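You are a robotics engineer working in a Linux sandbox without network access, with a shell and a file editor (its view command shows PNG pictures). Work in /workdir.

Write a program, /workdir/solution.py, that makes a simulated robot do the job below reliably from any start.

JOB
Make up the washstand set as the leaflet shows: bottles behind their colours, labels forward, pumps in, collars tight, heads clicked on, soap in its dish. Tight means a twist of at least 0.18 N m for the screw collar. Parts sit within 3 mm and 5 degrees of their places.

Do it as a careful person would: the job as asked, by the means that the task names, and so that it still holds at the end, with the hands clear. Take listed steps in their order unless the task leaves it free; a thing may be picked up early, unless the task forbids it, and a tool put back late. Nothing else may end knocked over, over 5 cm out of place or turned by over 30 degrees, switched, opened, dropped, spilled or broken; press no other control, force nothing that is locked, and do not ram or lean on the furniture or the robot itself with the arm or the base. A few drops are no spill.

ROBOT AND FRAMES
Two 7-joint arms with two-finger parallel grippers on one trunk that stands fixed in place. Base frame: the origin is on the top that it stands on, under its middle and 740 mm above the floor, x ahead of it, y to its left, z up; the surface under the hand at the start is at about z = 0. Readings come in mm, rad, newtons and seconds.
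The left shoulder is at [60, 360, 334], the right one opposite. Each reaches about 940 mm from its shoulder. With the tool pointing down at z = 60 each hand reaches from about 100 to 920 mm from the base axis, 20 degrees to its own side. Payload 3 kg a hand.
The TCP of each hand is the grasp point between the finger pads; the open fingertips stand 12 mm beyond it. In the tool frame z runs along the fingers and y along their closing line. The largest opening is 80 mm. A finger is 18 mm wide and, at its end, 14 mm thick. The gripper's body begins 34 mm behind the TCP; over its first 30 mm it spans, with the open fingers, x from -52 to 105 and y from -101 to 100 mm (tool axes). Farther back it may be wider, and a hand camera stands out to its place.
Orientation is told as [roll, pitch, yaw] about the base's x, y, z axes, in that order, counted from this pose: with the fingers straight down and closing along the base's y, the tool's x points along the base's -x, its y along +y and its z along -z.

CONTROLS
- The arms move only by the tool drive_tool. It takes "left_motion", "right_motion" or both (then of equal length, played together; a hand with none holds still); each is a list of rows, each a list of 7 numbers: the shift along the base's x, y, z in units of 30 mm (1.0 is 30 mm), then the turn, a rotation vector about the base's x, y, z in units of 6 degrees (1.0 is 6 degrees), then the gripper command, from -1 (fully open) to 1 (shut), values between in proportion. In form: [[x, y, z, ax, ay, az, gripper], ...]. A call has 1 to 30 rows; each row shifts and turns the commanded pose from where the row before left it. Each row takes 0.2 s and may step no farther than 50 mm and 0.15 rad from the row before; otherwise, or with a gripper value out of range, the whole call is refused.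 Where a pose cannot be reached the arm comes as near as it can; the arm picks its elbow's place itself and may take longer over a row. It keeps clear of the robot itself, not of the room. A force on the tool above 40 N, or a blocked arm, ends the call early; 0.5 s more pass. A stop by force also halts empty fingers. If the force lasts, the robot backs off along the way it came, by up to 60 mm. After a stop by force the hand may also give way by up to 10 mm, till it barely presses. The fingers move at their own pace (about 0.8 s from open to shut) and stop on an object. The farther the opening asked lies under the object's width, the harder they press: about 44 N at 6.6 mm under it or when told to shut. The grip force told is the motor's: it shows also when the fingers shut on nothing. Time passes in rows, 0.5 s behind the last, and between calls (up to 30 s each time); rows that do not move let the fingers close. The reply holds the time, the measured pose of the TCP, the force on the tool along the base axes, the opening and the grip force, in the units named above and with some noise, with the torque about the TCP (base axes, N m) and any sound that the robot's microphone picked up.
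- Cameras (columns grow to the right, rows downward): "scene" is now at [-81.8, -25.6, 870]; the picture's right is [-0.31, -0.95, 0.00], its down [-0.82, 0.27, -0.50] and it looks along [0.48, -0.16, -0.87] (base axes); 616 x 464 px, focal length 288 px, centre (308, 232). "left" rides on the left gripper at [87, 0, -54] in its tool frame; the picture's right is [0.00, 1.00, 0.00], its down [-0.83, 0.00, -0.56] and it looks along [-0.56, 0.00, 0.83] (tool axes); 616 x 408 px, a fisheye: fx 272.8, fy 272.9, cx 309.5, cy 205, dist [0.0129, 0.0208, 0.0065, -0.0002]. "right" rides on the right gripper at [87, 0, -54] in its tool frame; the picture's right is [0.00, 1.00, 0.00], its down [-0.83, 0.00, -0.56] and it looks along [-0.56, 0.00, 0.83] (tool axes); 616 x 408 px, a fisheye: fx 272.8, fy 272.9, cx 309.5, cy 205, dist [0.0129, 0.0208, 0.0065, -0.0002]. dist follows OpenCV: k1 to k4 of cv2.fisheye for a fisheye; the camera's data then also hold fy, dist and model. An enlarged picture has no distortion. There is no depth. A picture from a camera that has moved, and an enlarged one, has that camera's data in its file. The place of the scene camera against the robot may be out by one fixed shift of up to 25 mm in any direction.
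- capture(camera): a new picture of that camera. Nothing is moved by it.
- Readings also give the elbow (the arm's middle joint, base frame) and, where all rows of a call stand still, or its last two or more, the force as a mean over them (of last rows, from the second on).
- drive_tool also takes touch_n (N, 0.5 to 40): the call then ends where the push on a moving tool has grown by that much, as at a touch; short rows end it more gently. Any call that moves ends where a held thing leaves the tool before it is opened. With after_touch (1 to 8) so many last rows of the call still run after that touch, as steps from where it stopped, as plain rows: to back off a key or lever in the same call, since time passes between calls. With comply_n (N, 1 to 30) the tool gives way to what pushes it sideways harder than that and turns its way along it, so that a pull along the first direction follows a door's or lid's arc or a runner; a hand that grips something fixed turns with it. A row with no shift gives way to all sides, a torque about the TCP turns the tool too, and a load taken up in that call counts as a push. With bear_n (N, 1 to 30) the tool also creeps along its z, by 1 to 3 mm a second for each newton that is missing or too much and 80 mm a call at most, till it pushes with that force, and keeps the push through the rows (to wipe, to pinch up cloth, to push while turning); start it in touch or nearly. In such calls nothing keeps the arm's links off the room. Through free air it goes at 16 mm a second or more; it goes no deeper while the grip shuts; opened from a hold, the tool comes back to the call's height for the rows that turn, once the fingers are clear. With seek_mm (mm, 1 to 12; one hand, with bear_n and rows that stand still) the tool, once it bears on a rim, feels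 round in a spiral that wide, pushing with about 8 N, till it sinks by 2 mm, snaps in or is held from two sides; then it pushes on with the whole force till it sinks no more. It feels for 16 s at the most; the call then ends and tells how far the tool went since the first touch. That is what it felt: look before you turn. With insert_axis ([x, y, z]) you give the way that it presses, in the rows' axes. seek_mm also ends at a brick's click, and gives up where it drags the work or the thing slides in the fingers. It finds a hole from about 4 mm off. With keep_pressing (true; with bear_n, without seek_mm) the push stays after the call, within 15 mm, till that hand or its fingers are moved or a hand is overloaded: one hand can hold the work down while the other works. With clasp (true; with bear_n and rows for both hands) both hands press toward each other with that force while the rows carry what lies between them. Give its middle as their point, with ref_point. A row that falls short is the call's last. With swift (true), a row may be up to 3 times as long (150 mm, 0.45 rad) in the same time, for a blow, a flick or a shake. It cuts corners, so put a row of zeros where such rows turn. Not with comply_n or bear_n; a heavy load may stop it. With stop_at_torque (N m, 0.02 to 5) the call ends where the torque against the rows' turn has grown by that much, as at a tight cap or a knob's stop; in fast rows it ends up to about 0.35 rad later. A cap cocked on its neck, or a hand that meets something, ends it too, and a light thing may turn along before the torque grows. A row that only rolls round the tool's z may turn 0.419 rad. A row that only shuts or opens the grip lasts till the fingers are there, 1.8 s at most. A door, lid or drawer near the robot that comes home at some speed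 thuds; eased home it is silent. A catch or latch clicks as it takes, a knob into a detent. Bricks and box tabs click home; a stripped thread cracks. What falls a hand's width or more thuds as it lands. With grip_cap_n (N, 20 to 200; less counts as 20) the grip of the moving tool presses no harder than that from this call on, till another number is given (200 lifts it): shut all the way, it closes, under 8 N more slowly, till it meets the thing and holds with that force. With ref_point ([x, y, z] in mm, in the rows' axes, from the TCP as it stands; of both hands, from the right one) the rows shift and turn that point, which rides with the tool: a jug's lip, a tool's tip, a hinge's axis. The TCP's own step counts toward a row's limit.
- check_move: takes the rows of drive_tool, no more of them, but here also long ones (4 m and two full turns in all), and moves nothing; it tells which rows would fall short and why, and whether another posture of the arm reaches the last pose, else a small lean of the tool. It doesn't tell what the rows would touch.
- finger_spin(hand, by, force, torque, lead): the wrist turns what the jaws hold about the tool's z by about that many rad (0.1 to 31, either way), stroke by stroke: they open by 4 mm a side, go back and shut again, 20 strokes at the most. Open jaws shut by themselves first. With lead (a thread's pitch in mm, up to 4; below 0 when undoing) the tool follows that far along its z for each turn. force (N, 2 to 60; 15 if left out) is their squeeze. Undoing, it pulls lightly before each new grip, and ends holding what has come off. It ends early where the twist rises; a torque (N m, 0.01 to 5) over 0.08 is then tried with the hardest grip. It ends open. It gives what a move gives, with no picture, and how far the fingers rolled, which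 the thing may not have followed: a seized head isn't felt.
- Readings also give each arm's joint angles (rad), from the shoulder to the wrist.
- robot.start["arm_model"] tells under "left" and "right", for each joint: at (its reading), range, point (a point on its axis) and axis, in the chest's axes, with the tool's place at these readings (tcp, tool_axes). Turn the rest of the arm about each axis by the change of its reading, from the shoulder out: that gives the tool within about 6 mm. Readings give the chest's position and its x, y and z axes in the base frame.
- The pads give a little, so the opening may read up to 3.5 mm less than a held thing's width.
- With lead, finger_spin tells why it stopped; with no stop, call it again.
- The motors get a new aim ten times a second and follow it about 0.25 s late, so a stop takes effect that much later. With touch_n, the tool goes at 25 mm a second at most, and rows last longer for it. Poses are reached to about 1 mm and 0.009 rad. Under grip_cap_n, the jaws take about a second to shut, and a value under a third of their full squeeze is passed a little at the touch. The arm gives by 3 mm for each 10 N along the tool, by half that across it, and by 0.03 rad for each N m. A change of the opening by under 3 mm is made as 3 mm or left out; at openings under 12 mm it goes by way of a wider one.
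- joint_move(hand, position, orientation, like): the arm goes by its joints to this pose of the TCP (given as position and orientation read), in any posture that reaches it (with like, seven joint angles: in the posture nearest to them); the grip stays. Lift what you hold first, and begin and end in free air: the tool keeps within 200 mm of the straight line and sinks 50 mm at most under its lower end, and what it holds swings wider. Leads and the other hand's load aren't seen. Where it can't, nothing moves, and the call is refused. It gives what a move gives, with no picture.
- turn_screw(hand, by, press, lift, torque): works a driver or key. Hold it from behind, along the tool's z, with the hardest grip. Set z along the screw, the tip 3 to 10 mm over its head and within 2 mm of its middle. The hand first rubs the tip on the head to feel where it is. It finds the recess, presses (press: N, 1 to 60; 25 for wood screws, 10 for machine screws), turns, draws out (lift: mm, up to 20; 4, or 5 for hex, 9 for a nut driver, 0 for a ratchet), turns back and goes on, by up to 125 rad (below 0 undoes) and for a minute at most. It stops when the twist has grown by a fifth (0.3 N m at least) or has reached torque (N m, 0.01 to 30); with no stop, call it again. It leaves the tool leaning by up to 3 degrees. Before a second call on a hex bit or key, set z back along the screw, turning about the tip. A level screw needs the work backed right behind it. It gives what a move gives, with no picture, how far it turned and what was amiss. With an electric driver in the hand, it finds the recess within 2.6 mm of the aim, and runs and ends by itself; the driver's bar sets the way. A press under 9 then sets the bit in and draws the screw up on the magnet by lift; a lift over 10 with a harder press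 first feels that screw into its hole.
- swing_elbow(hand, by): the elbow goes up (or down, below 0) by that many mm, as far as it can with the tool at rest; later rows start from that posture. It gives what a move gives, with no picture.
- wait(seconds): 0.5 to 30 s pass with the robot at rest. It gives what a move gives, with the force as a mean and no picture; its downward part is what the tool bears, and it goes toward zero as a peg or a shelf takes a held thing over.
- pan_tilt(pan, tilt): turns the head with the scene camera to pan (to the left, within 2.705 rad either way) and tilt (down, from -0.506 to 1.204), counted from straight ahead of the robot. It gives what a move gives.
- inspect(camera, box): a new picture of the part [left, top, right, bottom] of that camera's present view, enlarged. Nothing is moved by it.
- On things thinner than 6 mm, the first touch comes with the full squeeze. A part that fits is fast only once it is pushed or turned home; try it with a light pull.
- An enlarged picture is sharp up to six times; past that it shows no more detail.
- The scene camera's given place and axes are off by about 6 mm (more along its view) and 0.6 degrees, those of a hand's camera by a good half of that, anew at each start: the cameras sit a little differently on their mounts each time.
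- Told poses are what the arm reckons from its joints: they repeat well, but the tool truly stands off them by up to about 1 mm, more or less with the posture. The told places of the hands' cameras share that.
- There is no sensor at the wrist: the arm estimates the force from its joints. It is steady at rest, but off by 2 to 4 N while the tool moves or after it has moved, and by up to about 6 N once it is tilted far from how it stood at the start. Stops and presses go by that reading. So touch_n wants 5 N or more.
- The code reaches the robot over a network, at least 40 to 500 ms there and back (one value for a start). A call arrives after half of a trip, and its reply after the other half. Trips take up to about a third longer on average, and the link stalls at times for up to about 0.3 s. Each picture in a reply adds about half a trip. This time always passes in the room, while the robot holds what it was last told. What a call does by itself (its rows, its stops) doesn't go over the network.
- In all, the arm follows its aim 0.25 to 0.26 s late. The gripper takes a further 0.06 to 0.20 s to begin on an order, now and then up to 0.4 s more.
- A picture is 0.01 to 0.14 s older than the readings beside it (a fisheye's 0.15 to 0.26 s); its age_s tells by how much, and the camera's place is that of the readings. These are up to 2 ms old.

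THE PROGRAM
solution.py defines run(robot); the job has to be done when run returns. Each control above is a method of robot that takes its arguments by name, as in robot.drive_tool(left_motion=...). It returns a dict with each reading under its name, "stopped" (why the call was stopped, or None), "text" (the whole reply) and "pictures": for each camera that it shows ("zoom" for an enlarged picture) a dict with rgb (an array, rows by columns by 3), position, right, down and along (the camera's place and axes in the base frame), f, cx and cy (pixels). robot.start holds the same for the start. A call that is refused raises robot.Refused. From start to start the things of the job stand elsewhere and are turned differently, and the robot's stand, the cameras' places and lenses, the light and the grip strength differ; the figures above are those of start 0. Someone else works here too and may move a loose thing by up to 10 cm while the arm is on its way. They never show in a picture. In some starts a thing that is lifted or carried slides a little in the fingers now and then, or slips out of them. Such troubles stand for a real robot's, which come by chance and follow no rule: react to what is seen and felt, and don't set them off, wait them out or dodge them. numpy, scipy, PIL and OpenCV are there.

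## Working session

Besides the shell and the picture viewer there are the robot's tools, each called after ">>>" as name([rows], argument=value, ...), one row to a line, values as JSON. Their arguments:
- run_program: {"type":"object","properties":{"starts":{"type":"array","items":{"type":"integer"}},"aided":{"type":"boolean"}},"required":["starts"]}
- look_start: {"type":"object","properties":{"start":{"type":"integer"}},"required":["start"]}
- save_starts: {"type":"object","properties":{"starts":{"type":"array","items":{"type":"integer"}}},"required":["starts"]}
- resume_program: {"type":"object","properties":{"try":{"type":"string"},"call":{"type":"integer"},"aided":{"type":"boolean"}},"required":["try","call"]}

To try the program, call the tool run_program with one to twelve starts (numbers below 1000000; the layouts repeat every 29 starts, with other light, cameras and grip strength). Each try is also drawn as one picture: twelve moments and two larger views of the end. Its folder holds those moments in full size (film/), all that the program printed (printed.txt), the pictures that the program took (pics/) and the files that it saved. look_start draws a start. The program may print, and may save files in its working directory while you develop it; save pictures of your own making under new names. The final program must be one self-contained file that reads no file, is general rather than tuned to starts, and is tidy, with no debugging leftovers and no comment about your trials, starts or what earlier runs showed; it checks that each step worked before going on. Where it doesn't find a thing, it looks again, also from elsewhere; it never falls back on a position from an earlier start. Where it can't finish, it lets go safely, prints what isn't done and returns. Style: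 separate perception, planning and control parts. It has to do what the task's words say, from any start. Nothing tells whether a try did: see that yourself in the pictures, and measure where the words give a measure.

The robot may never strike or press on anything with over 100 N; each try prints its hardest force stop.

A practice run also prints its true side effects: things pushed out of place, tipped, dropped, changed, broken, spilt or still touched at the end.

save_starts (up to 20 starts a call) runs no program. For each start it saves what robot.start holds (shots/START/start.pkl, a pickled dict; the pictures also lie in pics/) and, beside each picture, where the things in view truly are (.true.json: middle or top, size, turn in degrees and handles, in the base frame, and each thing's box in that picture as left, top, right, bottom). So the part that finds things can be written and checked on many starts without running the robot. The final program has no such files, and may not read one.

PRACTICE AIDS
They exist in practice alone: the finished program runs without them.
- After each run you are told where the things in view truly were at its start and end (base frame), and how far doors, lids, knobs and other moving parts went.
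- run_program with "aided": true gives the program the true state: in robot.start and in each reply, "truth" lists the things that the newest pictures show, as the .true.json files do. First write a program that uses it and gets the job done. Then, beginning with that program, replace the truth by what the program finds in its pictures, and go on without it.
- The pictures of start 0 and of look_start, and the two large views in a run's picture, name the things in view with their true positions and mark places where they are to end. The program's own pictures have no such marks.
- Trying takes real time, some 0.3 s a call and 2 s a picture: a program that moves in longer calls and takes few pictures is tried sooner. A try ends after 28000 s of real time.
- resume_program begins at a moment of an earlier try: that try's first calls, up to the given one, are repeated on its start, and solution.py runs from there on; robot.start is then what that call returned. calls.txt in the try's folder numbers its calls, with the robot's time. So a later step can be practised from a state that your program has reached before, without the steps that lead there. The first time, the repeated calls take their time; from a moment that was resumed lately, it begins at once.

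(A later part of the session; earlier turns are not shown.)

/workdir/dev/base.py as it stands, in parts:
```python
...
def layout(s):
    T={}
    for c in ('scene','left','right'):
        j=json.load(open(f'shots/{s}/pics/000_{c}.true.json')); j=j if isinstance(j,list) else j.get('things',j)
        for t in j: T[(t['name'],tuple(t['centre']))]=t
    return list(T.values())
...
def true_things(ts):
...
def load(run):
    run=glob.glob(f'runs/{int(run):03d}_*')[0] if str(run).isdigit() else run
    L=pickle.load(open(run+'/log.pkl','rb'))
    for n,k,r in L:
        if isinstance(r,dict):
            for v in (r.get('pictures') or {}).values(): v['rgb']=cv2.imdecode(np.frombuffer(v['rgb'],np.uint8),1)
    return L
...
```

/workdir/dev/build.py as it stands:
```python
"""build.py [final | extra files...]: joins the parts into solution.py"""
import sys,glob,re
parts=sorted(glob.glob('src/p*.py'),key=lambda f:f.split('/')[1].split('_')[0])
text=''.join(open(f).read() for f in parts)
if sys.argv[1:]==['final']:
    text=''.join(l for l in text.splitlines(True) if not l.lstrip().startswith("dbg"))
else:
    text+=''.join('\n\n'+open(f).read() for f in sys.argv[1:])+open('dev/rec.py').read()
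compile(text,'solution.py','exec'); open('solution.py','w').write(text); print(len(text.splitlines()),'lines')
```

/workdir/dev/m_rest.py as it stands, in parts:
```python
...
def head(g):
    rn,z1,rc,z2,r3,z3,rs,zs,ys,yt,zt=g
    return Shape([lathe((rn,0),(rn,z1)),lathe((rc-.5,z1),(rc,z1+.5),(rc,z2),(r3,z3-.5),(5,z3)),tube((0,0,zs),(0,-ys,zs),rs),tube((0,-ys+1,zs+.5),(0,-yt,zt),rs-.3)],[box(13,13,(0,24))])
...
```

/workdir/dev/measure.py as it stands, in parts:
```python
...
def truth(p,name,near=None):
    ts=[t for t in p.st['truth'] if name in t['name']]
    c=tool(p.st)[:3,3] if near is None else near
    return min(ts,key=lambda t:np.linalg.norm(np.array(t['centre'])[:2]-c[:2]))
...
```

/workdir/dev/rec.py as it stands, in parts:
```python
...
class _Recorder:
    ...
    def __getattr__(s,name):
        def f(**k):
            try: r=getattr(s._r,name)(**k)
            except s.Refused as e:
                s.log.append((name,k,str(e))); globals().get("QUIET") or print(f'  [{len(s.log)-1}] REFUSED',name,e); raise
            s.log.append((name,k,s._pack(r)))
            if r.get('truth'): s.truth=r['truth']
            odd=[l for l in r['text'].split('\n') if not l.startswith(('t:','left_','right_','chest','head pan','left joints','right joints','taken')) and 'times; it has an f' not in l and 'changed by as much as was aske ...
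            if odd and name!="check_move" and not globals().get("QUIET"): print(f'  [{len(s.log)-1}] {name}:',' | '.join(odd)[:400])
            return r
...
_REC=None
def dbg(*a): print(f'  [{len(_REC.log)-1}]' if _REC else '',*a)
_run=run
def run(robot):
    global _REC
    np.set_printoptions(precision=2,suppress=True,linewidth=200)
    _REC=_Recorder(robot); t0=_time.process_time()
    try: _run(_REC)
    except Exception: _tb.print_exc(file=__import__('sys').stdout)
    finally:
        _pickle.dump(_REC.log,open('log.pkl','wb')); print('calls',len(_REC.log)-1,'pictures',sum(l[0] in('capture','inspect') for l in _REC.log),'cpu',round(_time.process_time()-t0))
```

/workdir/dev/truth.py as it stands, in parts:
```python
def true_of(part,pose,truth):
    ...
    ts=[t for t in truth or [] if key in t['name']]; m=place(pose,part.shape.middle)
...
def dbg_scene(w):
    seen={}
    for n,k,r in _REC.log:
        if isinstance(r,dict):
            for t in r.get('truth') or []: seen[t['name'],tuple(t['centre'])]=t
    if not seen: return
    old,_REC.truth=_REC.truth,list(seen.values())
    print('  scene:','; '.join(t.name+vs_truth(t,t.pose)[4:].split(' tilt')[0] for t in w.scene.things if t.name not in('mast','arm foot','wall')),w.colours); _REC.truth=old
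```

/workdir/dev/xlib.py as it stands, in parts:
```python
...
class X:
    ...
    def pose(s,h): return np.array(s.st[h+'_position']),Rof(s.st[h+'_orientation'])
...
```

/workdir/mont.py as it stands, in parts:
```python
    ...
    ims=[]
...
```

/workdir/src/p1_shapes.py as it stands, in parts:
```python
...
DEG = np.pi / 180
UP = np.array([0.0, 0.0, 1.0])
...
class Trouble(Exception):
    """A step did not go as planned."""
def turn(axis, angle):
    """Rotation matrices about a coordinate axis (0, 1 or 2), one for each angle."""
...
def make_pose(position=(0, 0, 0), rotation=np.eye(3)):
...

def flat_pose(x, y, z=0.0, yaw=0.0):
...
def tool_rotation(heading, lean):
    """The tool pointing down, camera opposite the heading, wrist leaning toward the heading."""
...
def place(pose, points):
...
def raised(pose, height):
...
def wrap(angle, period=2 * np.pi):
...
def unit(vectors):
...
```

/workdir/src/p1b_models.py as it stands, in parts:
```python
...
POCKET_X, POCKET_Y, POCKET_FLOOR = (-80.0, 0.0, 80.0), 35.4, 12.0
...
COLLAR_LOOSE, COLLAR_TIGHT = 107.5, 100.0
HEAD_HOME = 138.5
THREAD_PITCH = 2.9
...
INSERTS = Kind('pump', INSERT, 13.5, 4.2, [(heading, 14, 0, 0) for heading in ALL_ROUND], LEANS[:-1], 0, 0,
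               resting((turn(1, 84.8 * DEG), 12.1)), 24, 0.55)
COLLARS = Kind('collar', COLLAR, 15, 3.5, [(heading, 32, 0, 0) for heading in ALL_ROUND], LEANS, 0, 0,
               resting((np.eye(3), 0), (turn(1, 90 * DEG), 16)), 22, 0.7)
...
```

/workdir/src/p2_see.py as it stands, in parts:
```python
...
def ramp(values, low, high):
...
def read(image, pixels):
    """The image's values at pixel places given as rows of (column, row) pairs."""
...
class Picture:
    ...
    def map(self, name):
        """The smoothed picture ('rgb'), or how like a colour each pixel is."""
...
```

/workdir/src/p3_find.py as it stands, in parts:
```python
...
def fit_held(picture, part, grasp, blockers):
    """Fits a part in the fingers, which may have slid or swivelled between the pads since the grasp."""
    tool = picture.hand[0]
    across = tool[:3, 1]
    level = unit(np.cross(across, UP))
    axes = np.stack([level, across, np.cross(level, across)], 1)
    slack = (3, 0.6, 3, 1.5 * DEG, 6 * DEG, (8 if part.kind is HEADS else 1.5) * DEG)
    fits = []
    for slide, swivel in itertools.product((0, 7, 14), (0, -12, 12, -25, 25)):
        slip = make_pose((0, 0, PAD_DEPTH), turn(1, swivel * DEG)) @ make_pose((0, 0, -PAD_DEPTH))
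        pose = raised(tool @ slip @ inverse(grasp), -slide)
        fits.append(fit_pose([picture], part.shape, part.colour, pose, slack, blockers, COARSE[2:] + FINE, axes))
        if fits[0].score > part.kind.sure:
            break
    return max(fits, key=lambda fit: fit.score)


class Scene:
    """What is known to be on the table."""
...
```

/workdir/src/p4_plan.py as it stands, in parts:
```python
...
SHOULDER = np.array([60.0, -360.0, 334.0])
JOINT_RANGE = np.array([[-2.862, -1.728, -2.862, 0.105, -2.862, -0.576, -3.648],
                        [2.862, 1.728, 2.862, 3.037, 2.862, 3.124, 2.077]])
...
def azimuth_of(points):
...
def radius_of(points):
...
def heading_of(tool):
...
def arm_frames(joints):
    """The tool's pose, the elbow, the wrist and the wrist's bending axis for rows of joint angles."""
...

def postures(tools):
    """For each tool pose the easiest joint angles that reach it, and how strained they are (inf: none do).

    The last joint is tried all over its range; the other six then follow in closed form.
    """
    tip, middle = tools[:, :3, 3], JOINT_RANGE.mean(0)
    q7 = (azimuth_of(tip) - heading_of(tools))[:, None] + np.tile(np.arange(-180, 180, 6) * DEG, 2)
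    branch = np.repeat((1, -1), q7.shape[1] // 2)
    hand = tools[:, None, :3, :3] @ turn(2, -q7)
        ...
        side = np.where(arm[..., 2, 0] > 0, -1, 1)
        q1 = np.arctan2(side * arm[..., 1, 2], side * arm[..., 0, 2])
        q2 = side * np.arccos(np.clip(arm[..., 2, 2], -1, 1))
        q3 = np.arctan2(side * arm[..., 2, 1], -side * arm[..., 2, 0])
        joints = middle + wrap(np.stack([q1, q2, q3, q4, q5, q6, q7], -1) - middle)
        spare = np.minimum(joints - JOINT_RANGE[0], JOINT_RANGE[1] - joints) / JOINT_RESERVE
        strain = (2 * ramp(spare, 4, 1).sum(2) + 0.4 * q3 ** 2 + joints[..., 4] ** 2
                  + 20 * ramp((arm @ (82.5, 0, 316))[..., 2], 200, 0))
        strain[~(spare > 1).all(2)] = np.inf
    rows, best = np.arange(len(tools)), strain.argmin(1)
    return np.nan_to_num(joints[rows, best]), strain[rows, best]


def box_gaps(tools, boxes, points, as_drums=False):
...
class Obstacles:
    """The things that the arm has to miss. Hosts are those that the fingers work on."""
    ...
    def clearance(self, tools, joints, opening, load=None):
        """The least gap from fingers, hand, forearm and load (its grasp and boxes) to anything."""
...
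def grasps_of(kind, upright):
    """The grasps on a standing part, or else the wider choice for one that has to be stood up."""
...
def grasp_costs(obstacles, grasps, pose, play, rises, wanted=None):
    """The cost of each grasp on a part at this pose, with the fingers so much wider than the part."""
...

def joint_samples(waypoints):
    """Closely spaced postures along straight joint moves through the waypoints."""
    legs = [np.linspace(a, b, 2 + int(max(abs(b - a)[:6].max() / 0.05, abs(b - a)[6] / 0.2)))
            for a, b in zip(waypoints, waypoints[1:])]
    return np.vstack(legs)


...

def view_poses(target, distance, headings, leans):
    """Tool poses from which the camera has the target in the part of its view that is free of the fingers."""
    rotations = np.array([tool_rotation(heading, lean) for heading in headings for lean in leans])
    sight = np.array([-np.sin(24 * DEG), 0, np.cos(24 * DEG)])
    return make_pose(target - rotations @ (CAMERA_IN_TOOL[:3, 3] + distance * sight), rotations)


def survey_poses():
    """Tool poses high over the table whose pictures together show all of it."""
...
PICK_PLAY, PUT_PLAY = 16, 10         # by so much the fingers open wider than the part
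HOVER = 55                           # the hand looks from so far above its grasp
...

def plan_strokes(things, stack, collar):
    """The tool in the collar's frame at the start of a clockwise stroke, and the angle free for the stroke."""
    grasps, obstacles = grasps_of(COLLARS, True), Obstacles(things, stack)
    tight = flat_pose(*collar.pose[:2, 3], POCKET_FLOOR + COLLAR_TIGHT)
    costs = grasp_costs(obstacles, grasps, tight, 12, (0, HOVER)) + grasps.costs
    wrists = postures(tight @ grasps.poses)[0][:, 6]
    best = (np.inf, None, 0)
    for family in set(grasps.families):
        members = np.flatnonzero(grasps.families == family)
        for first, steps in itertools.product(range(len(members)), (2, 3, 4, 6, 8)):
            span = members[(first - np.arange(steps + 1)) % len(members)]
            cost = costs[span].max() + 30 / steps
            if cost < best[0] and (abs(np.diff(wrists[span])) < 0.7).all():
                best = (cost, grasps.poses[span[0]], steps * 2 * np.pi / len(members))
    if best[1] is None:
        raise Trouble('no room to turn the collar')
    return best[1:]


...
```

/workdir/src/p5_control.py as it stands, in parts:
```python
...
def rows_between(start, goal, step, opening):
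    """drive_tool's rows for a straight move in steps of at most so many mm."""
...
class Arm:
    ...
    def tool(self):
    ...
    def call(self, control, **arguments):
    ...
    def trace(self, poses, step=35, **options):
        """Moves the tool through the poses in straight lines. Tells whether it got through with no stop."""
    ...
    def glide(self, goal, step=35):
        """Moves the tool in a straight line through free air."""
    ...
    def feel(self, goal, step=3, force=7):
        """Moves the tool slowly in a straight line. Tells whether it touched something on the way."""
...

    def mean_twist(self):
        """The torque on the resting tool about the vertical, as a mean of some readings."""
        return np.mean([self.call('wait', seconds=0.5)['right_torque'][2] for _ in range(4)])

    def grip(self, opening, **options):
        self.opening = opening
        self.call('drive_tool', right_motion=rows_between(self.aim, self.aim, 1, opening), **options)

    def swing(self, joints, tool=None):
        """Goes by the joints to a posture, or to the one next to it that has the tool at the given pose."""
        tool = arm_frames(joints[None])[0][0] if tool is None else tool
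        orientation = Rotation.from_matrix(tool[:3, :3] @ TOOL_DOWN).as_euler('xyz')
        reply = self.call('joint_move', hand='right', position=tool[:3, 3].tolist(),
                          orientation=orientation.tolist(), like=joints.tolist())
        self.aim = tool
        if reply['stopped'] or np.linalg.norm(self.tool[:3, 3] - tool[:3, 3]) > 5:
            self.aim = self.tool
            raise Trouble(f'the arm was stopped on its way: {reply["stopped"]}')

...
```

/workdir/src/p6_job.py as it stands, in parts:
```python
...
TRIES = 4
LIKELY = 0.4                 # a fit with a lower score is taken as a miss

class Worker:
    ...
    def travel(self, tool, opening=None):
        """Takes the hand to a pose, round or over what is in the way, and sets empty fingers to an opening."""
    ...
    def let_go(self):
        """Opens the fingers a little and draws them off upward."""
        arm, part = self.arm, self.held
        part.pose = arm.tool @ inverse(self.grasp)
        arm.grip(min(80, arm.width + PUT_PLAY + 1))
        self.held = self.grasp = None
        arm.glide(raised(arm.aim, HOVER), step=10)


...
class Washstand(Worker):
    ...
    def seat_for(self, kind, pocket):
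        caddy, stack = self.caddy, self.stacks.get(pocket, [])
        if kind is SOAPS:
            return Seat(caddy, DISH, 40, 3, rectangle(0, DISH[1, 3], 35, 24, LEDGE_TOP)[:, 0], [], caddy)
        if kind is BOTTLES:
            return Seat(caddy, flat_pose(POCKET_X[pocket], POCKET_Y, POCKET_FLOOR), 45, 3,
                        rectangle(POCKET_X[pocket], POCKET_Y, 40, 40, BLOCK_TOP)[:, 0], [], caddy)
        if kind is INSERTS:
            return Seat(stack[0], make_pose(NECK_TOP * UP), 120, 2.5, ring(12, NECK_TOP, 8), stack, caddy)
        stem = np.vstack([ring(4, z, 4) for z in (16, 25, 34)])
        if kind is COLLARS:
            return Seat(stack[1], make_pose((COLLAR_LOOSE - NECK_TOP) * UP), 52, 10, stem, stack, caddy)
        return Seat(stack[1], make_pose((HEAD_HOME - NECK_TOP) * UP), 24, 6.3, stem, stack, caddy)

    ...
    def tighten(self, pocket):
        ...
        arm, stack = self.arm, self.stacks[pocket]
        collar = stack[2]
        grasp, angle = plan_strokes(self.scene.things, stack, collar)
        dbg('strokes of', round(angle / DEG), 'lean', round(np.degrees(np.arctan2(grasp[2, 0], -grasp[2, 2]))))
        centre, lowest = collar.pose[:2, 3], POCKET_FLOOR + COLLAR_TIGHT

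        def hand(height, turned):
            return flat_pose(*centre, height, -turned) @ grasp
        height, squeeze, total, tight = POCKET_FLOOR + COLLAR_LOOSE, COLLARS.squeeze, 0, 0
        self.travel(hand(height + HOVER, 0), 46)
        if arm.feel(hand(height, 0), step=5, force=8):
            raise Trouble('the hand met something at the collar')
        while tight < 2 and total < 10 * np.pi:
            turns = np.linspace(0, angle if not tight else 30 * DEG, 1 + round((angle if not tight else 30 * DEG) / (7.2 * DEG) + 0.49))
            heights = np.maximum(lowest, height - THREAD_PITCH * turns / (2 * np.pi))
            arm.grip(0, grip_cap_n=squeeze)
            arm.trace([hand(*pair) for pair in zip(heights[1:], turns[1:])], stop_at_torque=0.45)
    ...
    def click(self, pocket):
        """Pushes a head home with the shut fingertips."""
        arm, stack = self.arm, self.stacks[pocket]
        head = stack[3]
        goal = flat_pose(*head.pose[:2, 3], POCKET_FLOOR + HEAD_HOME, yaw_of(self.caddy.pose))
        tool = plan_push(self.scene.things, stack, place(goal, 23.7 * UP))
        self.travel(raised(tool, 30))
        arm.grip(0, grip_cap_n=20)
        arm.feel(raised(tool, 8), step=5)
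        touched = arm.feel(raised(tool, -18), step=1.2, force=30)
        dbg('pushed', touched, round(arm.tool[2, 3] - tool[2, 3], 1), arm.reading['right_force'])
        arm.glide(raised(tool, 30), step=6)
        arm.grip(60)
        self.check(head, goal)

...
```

```bash
cd /workdir && cat > tmp/q.py <<'E'
exec(open('dev/base.py').read())
rows=[]
for d in sorted(glob.glob('runs/014_*'))+['runs/013_start0']:
    L=pickle.load(open(d+'/log.pkl','rb')); q=np.array(L[0][2]['right_joint angles'])
    for n,k,r in L[1:]:
        if n=='joint_move':
            g=np.array(k['like']); ok=not isinstance(r,str); rows.append((ok,q,g,np.array(r['right_joint angles']) if ok else None))
        if isinstance(r,dict) and 'right_joint angles' in r: q=np.array(r['right_joint angles'])
pickle.dump(rows,open('tmp/jm.pkl','wb'))
def feats(g):
    T,e,w,ax=arm_frames(g[None]); T=T[0]; fl=place(T,(0,0,-110)); j7=place(T,(0,0,-207))
    return f"tcp r{radius_of(T[:3,3]):.0f} z{T[2,3]:.0f} wrist r{radius_of(w[0]):.0f} z{w[0,2]:.0f} j7 r{radius_of(j7):.0f} z{j7[2]:.0f}"
for ok,q,g,got in rows:
    if not ok: print('REF',q.round(1),'->',g.round(2),feats(g))
print(len(rows),sum(r[0] for r in rows))
for ok,q,g,got in rows:
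    if ok and abs(got-g).max()>0.35: print('OTHER',g.round(2),got.round(2))
E
python3 tmp/q.py | cut -c1-200
```

```text
REF [ 1.5 -0.5 -0.1  2.9 -0.4  0.9  0.9] -> [ 2.5  -0.86 -1.27  2.97 -1.11  1.27  0.07] tcp r237 z130 wrist r234 z355 j7 r288 z325
REF [ 1.8 -0.2 -0.7  2.9 -1.3  0.2  0.2] -> [ 2.06  0.18 -1.12  2.89 -2.03 -0.3   0.79] tcp r236 z79 wrist r254 z278 j7 r223 z285
REF [ 1.   0.1 -0.2  2.9 -2.1 -0.2 -2.4] -> [-0.31 -0.2   1.42  2.96 -1.99 -0.14 -0.67] tcp r236 z79 wrist r234 z295 j7 r210 z283
REF [ 1.   0.1 -0.5  2.7  0.5  1.5 -0.2] -> [ 1.07  0.63 -1.41  2.98  0.97  1.34 -0.42] tcp r120 z74 wrist r222 z272 j7 r256 z212
REF [ 0.2 -0.7 -0.9  3.  -0.7  0.9 -3.1] -> [ 0.61 -0.48 -1.56  2.98 -1.27  0.5  -2.82] tcp r275 z83 wrist r225 z290 j7 r275 z290
REF [ 0.3 -0.5 -1.1  3.  -0.7  0.8 -2.7] -> [-0.05 -0.86 -1.28  2.98 -1.14  1.09 -3.04] tcp r257 z130 wrist r229 z349 j7 r285 z334
REF [ 0.3 -0.5 -1.1  3.  -0.7  0.8 -2.7] -> [-0.02 -0.09 -1.1   2.93 -1.45  0.16 -1.63] tcp r317 z98 wrist r247 z302 j7 r275 z299
REF [ 0.3 -0.5 -1.1  3.  -0.7  0.8 -2.7] -> [ 0.22 -0.46 -1.52  2.99 -0.78  0.93 -2.73] tcp r183 z74 wrist r225 z293 j7 r285 z253
REF [-0.6 -0.6 -1.1  3.  -0.9  0.8 -2.9] -> [-0.36 -0.39 -1.49  3.01 -1.04  0.58 -2.78] tcp r244 z73 wrist r218 z291 j7 r278 z277
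REF [-0.7 -0.6 -1.2  3.  -0.8  0.8 -2.5] -> [-0.38 -0.44 -1.55  3.01 -0.99  0.57 -2.37] tcp r245 z73 wrist r217 z288 j7 r280 z277
REF [ 1.6 -0.5 -0.7  2.7 -0.5  1.3  0.1] -> [ 2.24 -0.64 -1.52  2.95 -1.16  1.01  0.22] tcp r232 z81 wrist r238 z304 j7 r289 z275
REF [ 0.9 -0.6 -0.   3.  -0.   0.9 -1.5] -> [ 2.24 -0.64 -1.52  2.95 -1.16  1.01 -2.93] tcp r232 z81 wrist r238 z304 j7 r289 z275
REF [-0.3 -0.1  1.   2.9  1.8  0.2 -3. ] -> [-0.29  0.32  0.71  2.87  2.4  -0.48 -2.72] tcp r139 z73 wrist r249 z240 j7 r194 z268
REF [ 0.4 -0.5 -0.5  3.   0.   0.6 -0.9] -> [ 0.54 -0.85 -1.31  2.97 -1.05  1.05  0.59] tcp r256 z130 wrist r233 z347 j7 r292 z334
REF [ 0.4 -1.  -1.   3.  -0.9  1.2 -0.2] -> [ 0.74 -0.6  -1.5   2.98 -1.28  0.8  -0.03] tcp r256 z83 wrist r228 z302 j7 r277 z287
REF [ 0.4 -1.  -1.   3.  -0.8  1.2 -2.5] -> [ 0.71 -0.65 -1.57  2.96 -1.13  0.78 -2.34] tcp r256 z83 wrist r235 z297 j7 r292 z287
REF [ 0.4 -1.  -1.   3.  -0.8  1.2 -2.5] -> [ 0.22 -0.84 -1.33  2.98 -1.    0.96 -2.06] tcp r258 z130 wrist r230 z341 j7 r291 z334
REF [ 0.4 -1.  -1.   3.  -0.8  1.2 -2.5] -> [ 0.28 -0.78 -1.27  2.97 -1.03  1.01 -2.73] tcp r258 z130 wrist r233 z348 j7 r293 z334
REF [-0.8 -0.1  0.4  3.   1.2  0.1 -0.7] -> [-1.4   0.26  1.12  2.95  2.23 -0.38  0.51] tcp r158 z73 wrist r229 z264 j7 r184 z277
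REF [-0.8 -0.1  0.4  3.   1.2  0.1 -0.7] -> [-1.4   0.26  1.12  2.95  2.23 -0.38 -2.63] tcp r158 z73 wrist r229 z264 j7 r184 z277
REF [-0.6 -0.5 -0.5  3.   0.   0.6 -1.3] -> [ 0.07 -0.89 -1.31  2.99 -1.07  1.07 -2.49] tcp r248 z130 wrist r226 z346 j7 r284 z334
REF [-0.3 -0.1 -0.3  3.  -0.4  0.6 -0.2] -> [ 0.48 -0.54 -1.45  3.01 -1.27  0.75 -0.11] tcp r250 z83 wrist r221 z302 j7 r270 z287
REF [-0.  -0.4 -0.7  3.  -0.6  0.9 -0.1] -> [ 0.3  -0.84 -1.28  2.99 -1.05  1.04  0.52] tcp r251 z130 wrist r227 z347 j7 r286 z334
REF [ 0.1 -1.  -1.   3.  -0.8  1.2 -2.5] -> [ 0.48 -0.62 -1.54  2.98 -1.12  0.76 -2.41] tcp r251 z83 wrist r230 z298 j7 r287 z287
REF [ 0.7 -0.5  0.6  3.  -1.9  0.4 -1.7] -> [ 0.07 -0.21  1.23  2.96 -2.32  0.03 -3.27] tcp r235 z81 wrist r237 z305 j7 r187 z275
330 305
```

```bash
cd /workdir && cat > tmp/q.py <<'E'
exec(open('dev/base.py').read())
rows=pickle.load(open('tmp/jm.pkl','rb'))
def gaps(Q):
    T,e,w,ax=arm_frames(Q); a2=turn(2,Q[:,0])[:,:,1]
    S=SHOULDER+np.array([-72,0,72])[:,None,None]*a2
    col=np.array([SHOULDER-(0,0,z) for z in (80,160)])[:,None]+0*a2
    S=np.concatenate([S,col])
    pts={'w+':w+60*ax,'w-':w-45*ax,'f+':w+0.25*(e-w)+80*ax,'f-':w+0.25*(e-w)-80*ax,'j7':T[:,:3,3]-215*T[:,:3,2],'fl':T[:,:3,3]-130*T[:,:3,2],'h+':T[:,:3,3]-75*T[:,:3,2]+75*T[:,:3,1],'h-':T[:,:3,3]-75*T[:,:3,2]-75*T[:,:3,1],'cam':T[:,:3,3]-65*T[:,:3,2]+90*T[:,:3,0]}
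    return list(pts),np.array([np.linalg.norm(S-p,axis=2).min() for p in pts.values()])
A=np.array([gaps(np.linspace(q,got,12))[1] for ok,q,g,got in rows if ok]); print(gaps(rows[0][1][None])[0]); print('accepted min',A.min(0).round(),'\n 2%',np.percentile(A,2,axis=0).round())
for ok,q,g,got in rows:
    if not ok: print('goal',gaps(g[None])[1].round(),'path',gaps(np.linspace(q,g,12))[1].round(),g[2:5].round(1))
E
python3 tmp/q.py | cut -c1-200
```

```text
['w+', 'w-', 'f+', 'f-', 'j7', 'fl', 'h+', 'h-', 'cam']
accepted min [140. 121.  97.  57. 139. 169. 138. 137. 125.] 
 2% [150. 129. 113.  64. 188. 224. 184. 179. 145.]
goal [132. 205.  84. 203. 234. 224. 209. 279. 174.] path [132. 205.  84. 203. 234. 224. 209. 267. 163.] [-1.3  3.  -1.1]
goal [149. 239.  87. 239. 183. 224. 180. 295. 194.] path [149. 239.  86. 239. 183. 224. 180. 295. 194.] [-1.1  2.9 -2. ]
goal [127. 206.  74. 205. 145. 195. 186. 280. 287.] path [127. 206.  74. 205. 143. 192. 186. 175. 287.] [ 1.4  3.  -2. ]
goal [212. 131. 199.  70. 225. 203. 218. 153. 112.] path [212. 131. 199.  70. 225. 203. 218. 152. 112.] [-1.4  3.   1. ]
goal [114. 200.  56. 201. 213. 243. 304. 247. 349.] path [114. 200.  56. 199. 213. 243. 299. 247. 349.] [-1.6  3.  -1.3]
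goal [125. 200.  78. 199. 231. 231. 286. 225. 327.] path [125. 200.  78. 194. 231. 231. 274. 225. 327.] [-1.3  3.  -1.1]
goal [140. 228.  82. 228. 231. 267. 273. 336. 365.] path [140. 204.  82. 194. 231. 257. 273. 287. 359.] [-1.1  2.9 -1.4]
goal [132. 190.  91. 187. 235. 233. 247. 222. 305.] path [132. 190.  91. 187. 235. 233. 247. 222. 305.] [-1.5  3.  -0.8]
goal [117. 190.  70. 189. 221. 241. 289. 242. 344.] path [117. 190.  70. 189. 221. 241. 283. 242. 344.] [-1.5  3.  -1. ]
goal [117. 189.  70. 188. 222. 242. 259. 279. 348.] path [117. 189.  70. 188. 222. 242. 253. 279. 348.] [-1.5  3.  -1. ]
goal [126. 208.  71. 208. 233. 240. 216. 296. 190.] path [126. 208.  71. 208. 233. 240. 216. 296. 190.] [-1.5  3.  -1.2]
goal [126. 208.  71. 208. 233. 240. 296. 216. 326.] path [126. 206.  71. 197. 233. 240. 202. 216. 283.] [-1.5  3.  -1.2]
goal [275. 193. 260. 126. 184. 174. 126. 217. 108.] path [242. 147. 230.  71. 184. 174. 126. 217. 108.] [0.7 2.9 2.4]
goal [131. 202.  85. 200. 236. 234. 263. 256. 174.] path [131. 201.  85. 167. 236. 234. 254. 256. 172.] [-1.3  3.  -1.1]
goal [115. 201.  58. 202. 220. 240. 208. 313. 222.] path [115. 200.  58. 197. 220. 224. 190. 280. 171.] [-1.5  3.  -1.3]
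goal [125. 206.  70. 206. 231. 246. 269. 284. 353.] path [125. 205.  70. 199. 231. 229. 223. 261. 319.] [-1.6  3.  -1.1]
goal [130. 197.  86. 195. 235. 235. 223. 296. 329.] path [130. 197.  86. 195. 235. 229. 223. 261. 319.] [-1.3  3.  -1. ]
goal [134. 202.  90. 199. 239. 236. 269. 254. 339.] path [134. 202.  90. 199. 239. 229. 223. 254. 319.] [-1.3  3.  -1. ]
goal [230. 145. 218.  79. 149. 176. 228. 129. 242.] path [230. 145. 218.  73. 149. 176. 228. 129. 228.] [1.1 3.  2.2]
goal [230. 145. 218.  79. 149. 176. 129. 228. 124.] path [230. 145. 218.  73. 149. 176. 129. 228. 124.] [1.1 3.  2.2]
goal [125. 196.  80. 194. 230. 228. 247. 262. 331.] path [125. 196.  80. 162. 230. 228. 203. 262. 283.] [-1.3  3.  -1.1]
goal [110. 194.  56. 194. 215. 236. 199. 311. 223.] path [110. 194.  56. 194. 215. 236. 199. 311. 204.] [-1.5  3.  -1.3]
goal [128. 197.  84. 194. 232. 230. 256. 257. 171.] path [128. 197.  84. 194. 232. 230. 241. 257. 170.] [-1.3  3.  -1. ]
goal [121. 201.  68. 200. 227. 243. 270. 274. 350.] path [121. 200.  68. 196. 227. 227. 225. 254. 317.] [-1.5  3.  -1.1]
goal [149. 203. 111. 196. 125. 187. 273. 173. 180.] path [149. 203. 111. 196. 125. 187. 273. 173. 180.] [ 1.2  3.  -2.3]
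```

```bash
cd /workdir && python3 - <<'E'
p='src/p4_plan.py'; s=open(p).read()
s=s.replace('''def postures(tools):''','''def own_gaps(joints):
    """How much room the forearm and the hand leave to the arm's own shoulder and column."""
    tools, elbow, wrist, axis = arm_frames(joints)
    hinge = 72 * turn(2, joints[:, 0])[:, :, 1]
    shoulder = SHOULDER + np.stack([hinge, -hinge] + [0 * hinge - drop * UP for drop in (0, 80, 160)])
    balls = [(0.75 * wrist + 0.25 * elbow + 80 * axis, 104), (wrist + 60 * axis, 143), (wrist - 45 * axis, 124)]
    balls += [(tools[:, :3] @ (*centre, 1), reach) for centre, reach in (
        ((0, 0, -215), 146), ((0, 75, -75), 144), ((0, -75, -75), 144), ((90, 0, -65), 134))]
    return np.min([np.linalg.norm(shoulder - centre, axis=2).min(0) - reach for centre, reach in balls], 0)


def postures(tools):''')
s=s.replace('''        strain[~(spare > 1).all(2)] = np.inf
''','''        strain[~(spare > 1).all(2)] = np.inf
    live = np.isfinite(strain)
    room = own_gaps(joints[live])
    strain[live] += np.where(room > 2, 2 * ramp(room, 30, 0), np.inf)
''')
a=s.index('def joint_samples'); b=s.index('def view_poses')
s=s[:a]+'''def routes_over(start, goal):
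    """The straight way between two postures, then ways that pass ever higher over the table."""
    yield [start, goal]
    for height, reach in itertools.product((130, 190, 250, 310, 370, 430), (700, 430)):
        overs = arm_frames(np.array([start, goal]))[0]
        overs[:, 2, 3] = np.maximum(overs[:, 2, 3], height)
        radii, outward = radius_of(overs[:, :3, 3]), turn(2, azimuth_of(overs[:, :3, 3]))[:, :, 0]
        overs[:, :3, 3] -= np.maximum(radii - reach, 0)[:, None] * outward
        for _ in range(5):
            joints, strain = postures(overs)
            overs[:, :3, 3] += 25 * (strain > 3)[:, None] * outward
        if np.isfinite(strain).all():
            yield [start, *joints, goal]


def search_route(is_free, start, goal):
    """A way between two postures from two random trees that grow toward easy postures and toward each other."""
    random = np.random.default_rng(0)
    azimuths = random.uniform(-1.5, 1.7, 500)
    easy, strain = postures(np.array([
        make_pose(place(flat_pose(*SHOULDER[:2], 0, azimuth), random.uniform((280, 0, 100), (600, 0, 450))),
                  tool_rotation(random.uniform(-np.pi, np.pi), random.uniform(-0.4, 0.4))) for azimuth in azimuths]))
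    trees = [[[start]], [[goal]]]        # a node is the whole way to it
    for index, target in enumerate(easy[strain < 4]):
        own, other = trees[index % 2], trees[1 - index % 2]
        for _ in range(4):
            way = min(own, key=lambda way: np.linalg.norm(way[-1] - target))
            step = way[-1] + random.uniform(0.15, 0.9) * unit(unit(target - way[-1]) + random.normal(0, 0.25, 7))
            if not is_free([way[-1], step]):
                break
            own.append(way + [step])
            rest = min(other, key=lambda way: np.linalg.norm(way[-1] - step))
            if is_free([step, rest[-1]]):
                route = own[-1] + rest[::-1]
                return route[::-1] if index % 2 else route
    raise Trouble('no free way for the arm')


def plan_route(obstacles, start, goal, opening, load=None):
    """Postures that lead from the start posture to the goal posture, clear of the things and of the arm itself."""
    ends = np.array([start, goal])
    end_tools = arm_frames(ends)[0]
    end_gaps, own_room = obstacles.clearance(end_tools, ends, opening, load), min(0, own_gaps(ends).min() - 1)
    steepest = min(np.cos(50 * DEG), -end_tools[:, 2, 2].max() - 0.1)

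    def is_free(route):
        samples = np.vstack([np.linspace(a, b, 2 + int((abs(b - a) / (*6 * [0.05], 0.15)).max()))
                             for a, b in zip(route, route[1:])])
        tools = arm_frames(samples)[0]
        if (((samples < JOINT_RANGE[0] + 0.01) | (samples > JOINT_RANGE[1] - 0.01)).any()
                or own_gaps(samples).min() < own_room or -tools[:, 2, 2].max() < steepest):
            return False
        from_ends = np.linalg.norm(tools[:, None, :3] - end_tools[:, :3], axis=2) @ (100, 100, 0, 1)
        wanted = np.minimum(25, (np.minimum(end_gaps, 0.7 * end_gaps) + 0.08 * from_ends - 2).min(1))
        return all((obstacles.clearance(tools[part], samples[part], opening, load) >= wanted[part]).all()
                   for part in (np.s_[2::6], np.s_[:]))

    route = next(filter(is_free, routes_over(start, goal)), None) or search_route(is_free, start, goal)
    short = [0]
    while short[-1] < len(route) - 1:
        here = short[-1]
        short.append(next((far for far in range(len(route) - 1, here + 1, -1) if is_free([route[here], route[far]])),
                          here + 1))
    return [route[index] for index in short]


'''+s[b:]
s=s.replace('''def plan_strokes(things, stack, collar):
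    """The tool in the collar's frame at the start of a clockwise stroke, and the angle free for the stroke."""
    grasps, obstacles = grasps_of(COLLARS, True), Obstacles(things, stack)
''','''def plan_strokes(things, stack, collar):
    """The tool in the collar's frame at the start of a clockwise stroke, and the angle free for the stroke."""
    grasps, obstacles = grasps_of(COLLARS, True), Obstacles(things, stack)
    grasps.poses = raised(grasps.poses, 1.5)
''')
open(p,'w').write(s)

p='src/p5_control.py'; s=open(p).read()
a=s.index('    def mean_twist'); b=s.index('    def swing')
s=s[:a]+'''    def grip(self, opening, **options):
        """Sets the fingers. Once they have let go of something, the commanded pose is taken from the readings."""
        held, self.opening = self.opening == 0, opening
        self.call('drive_tool', right_motion=rows_between(self.aim, self.aim, 1, opening), **options)
        if held and opening:
            self.aim = self.tool

'''+s[b:]
open(p,'w').write(s)

p='src/p1b_models.py'; s=open(p).read()
s=s.replace("HEAD_HOME = 138.5","HEAD_HOME = 134.5")
open(p,'w').write(s)

p='src/p3_find.py'; s=open(p).read()
s=s.replace("slack = (3, 0.6, 3, 1.5 * DEG","slack = (1.2, 0.6, 3, 1.5 * DEG")
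s=s.replace("    return max(fits, key=lambda fit: fit.score)\n\n\nclass Scene","    return max(fits, key=lambda fit: fit.score + 0.08 * (fit is fits[0]))\n\n\nclass Scene")
open(p,'w').write(s)

p='src/p6_job.py'; s=open(p).read()
s=s.replace("24, 6.3, stem","28, 10.6, stem")
a=s.index("        height, squeeze, total, tight"); b=s.index("        arm.glide(raised(arm.aim, HOVER), step=10)\n        collar.pose")
s=s[:a]+'''        height, total, stops = POCKET_FLOOR + COLLAR_LOOSE, 0, 0
        self.travel(hand(height + HOVER, 0), 46)
        if arm.feel(hand(height, 0), step=5, force=8):
            raise Trouble('the hand met something at the collar')
        while stops < 2:
            if total > 12 * np.pi:
                raise Trouble('the collar does not get tight')
            turns = np.arange(0, min(angle, 40 * DEG), 2 * DEG) if stops else np.linspace(0, angle, 1 + int(angle / 0.12))
            heights = np.maximum(lowest, height - THREAD_PITCH * turns / (2 * np.pi))
            arm.grip(0, grip_cap_n=np.interp(total, (7 * np.pi, 10 * np.pi), (27, 42)))
            through = arm.trace([hand(*pair) for pair in zip(heights[1:], turns[1:])], stop_at_torque=TWIST)
            turned = wrap(heading_of(hand(0, 0)) - heading_of(arm.tool))
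            height, total = np.interp(turned, turns, heights), total + max(turned, 30 * DEG)
            stops = 0 if through else stops + 1
            dbg_stroke(arm, collar, total, turned, through, hand(height, turned))
            arm.grip(44)
            if stops < 2:
                arm.trace([hand(height, back) for back in np.linspace(turned, 0, 2 + int(abs(turned) / 0.125))[1:]])
'''+s[b:]
s=s.replace("LIKELY = 0.4 ","TWIST = 0.33                 # N m: well over the asked twist, as the arm only estimates it\nLIKELY = 0.4 ")
a=s.index("        touched = arm.feel(raised(tool, -18)"); b=s.index("        arm.glide(raised(tool, 30), step=6)")
s=s[:a]+'''        dbg_push(self, head, tool)
'''+s[b:]
s=s.replace("arm.feel(raised(tool, 8), step=5)","arm.feel(raised(tool, 11), step=5)")
open(p,'w').write(s)
E
cat >> dev/truth.py <<'E'
def near_truth(key,xy):
    ts=[t for t in _REC.truth or [] if key in t['name']]
    return min(ts,key=lambda t:np.linalg.norm(np.array(t['centre'][:2])-xy)) if ts else {'yaw':np.nan,'centre':[np.nan]*3,'foot_top_z':[np.nan]*2,'tilt':0}
def dbg_stroke(arm,collar,total,turned,through,want):
    if total>4.5*np.pi or not through:
        t=near_truth('collar',collar.pose[:2,3]); dbg('stroke',round(total/DEG),round(turned/DEG),'' if through else 'STOP','Tz',arm.reading['right_torque'][2],'dz',round(arm.tool[2,3]-want[2,3],1),'true yaw',t['yaw'],t['foot_top_z'][0])
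def dbg_push(w,head,tool):
    arm=w.arm; xy=head.pose[:2,3]
    def rep(what):
        h=near_truth('pump head',xy); i=near_truth('insert',xy); snap='snap' in arm.reading['text']
        dbg('PUSH',what,'SNAP' if snap else '-','dz',round(arm.tool[2,3]-tool[2,3],1),'F',arm.reading['right_force'],'head z',h['foot_top_z'][0],'yaw',h['yaw'],'rel',wrap(h['yaw']-i['yaw'],360)); return snap
    rep('before')
    for f in (18,30):
        arm.feel(raised(tool,-16),step=1.2,force=f)
        if rep(f'touch {f}'): return
    arm.call('drive_tool',right_motion=[[0,0,0,0,0,0,1]]*25,bear_n=30); arm.aim=arm.tool
    s=rep('bear 30')
    arm.trace([raised(arm.aim,12)],step=3); arm.aim=arm.tool
    if s: return
    try: arm.feel(raised(tool,-18),step=1.2,force=37)
    except Trouble as e: dbg(e)
    if rep('touch 37'): return
    for k in range(6):
        arm.call('drive_tool',right_motion=[[0,0,0,0,0,0,1]]*(10 if k==0 else 1)+[[0,0,0,0,0,0.25,1]]*5,bear_n=28,keep_pressing=True); arm.aim=arm.tool
        if rep(f'twist {k}'): break
    arm.trace([raised(arm.aim,12)],step=3); arm.aim=arm.tool
E
sed -i "s/and 'changed by as much as was asked' not in l/and 'changed by as much as was asked' not in l and 'torque grew by' not in l/" dev/rec.py
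cat > dev/t_route.py <<'E'
exec(open('dev/base.py').read())
for s in map(int,sys.argv[1:]):
    things=true_things(layout(s)); q=postures(survey_poses()[3][None])[0][0]; out=[]; t0=time.time()
    for part in [t for t in things if t.kind and t.kind is not INSERTS]:
        g=grasps_of(part.kind,True); c=grasp_costs(Obstacles(things,[part]),g,part.pose,PICK_PLAY,{0,HOVER})+g.costs
        if not np.isfinite(c.min()): out.append(f'{part.name}:NONE'); continue
        i=c.argmin(); goal=postures(raised(part.pose@g.poses[i],HOVER)[None])[0][0]; t1=time.time()
        try: r=len(plan_route(Obstacles(things),q,goal,80))
        except Trouble: r='NOWAY'
        if c.min()>8 or r=='NOWAY' or time.time()-t1>1: out.append(f'{part.name} r{radius_of(part.middle):.0f} c{c.min():.0f} n{r} {time.time()-t1:.1f}s')
    print(s,round(time.time()-t0),'; '.join(out))
E
dev/par.sh dev/t_route.py
```

```text
0 3 
1 3 
2 3 
3 4 
4 3 
5 3 green bottle r206 c9 n2 0.0s; head r608 c8 n2 0.0s
6 2 
7 3 
8 2 
9 3 soap r211 c8 n2 0.0s
10 3 
11 16 green bottle r260 c9 nNOWAY 13.7s
12 7 soap r199 c10 n3 2.0s; collar r118 c14 n3 2.9s; collar r182 c8 n3 0.2s
13 8 collar r139 c12 n3 2.2s; head r266 c5 n4 3.0s; collar r158 c10 n3 0.1s
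14 3 head r527 c16 n2 0.0s
15 14 soap r231 c7 nNOWAY 10.2s; collar r147 c11 n3 0.1s; collar r286 c4 n3 1.3s
16 2 
17 6 soap r290 c4 n3 2.0s; collar r168 c9 n3 1.0s; collar r170 c9 n3 0.1s
18 2 
19 2 head r484 c9 n2 0.0s
```

```bash
cd /workdir && python3 - <<'E'
p='dev/rec.py'; s=open(p).read()
s=s.replace("def dbg(*a): print(f'  [{len(_REC.log)-1}]' if _REC else '',*a)","def dbg(*a): print(f'[{len(_REC.log)-1}]' if _REC else '',*a,file=_OUT,flush=True)\n_OUT=open('dbg.txt','w')")
s=s.replace("print(f'  [{len(s.log)-1}] {name}:',' | '.join(odd)[:400])","dbg(name+':',' | '.join(odd)[:400])")
s=s.replace("""print(f'  [{len(s.log)-1}] REFUSED',name,e)""","dbg('REFUSED',name,e)")
s=s.replace("except Exception: _tb.print_exc(file=__import__('sys').stdout)","except Exception as e: _tb.print_exc(file=_OUT); _OUT.flush(); print('EXC',repr(e)[:150])")
open(p,'w').write(s)
p='dev/truth.py'; s=open(p).read()
s=s.replace("print('  scene:',","dbg('scene:',")
open(p,'w').write(s)
E
python3 dev/build.py dev/truth.py
```

```text
1694 lines
```

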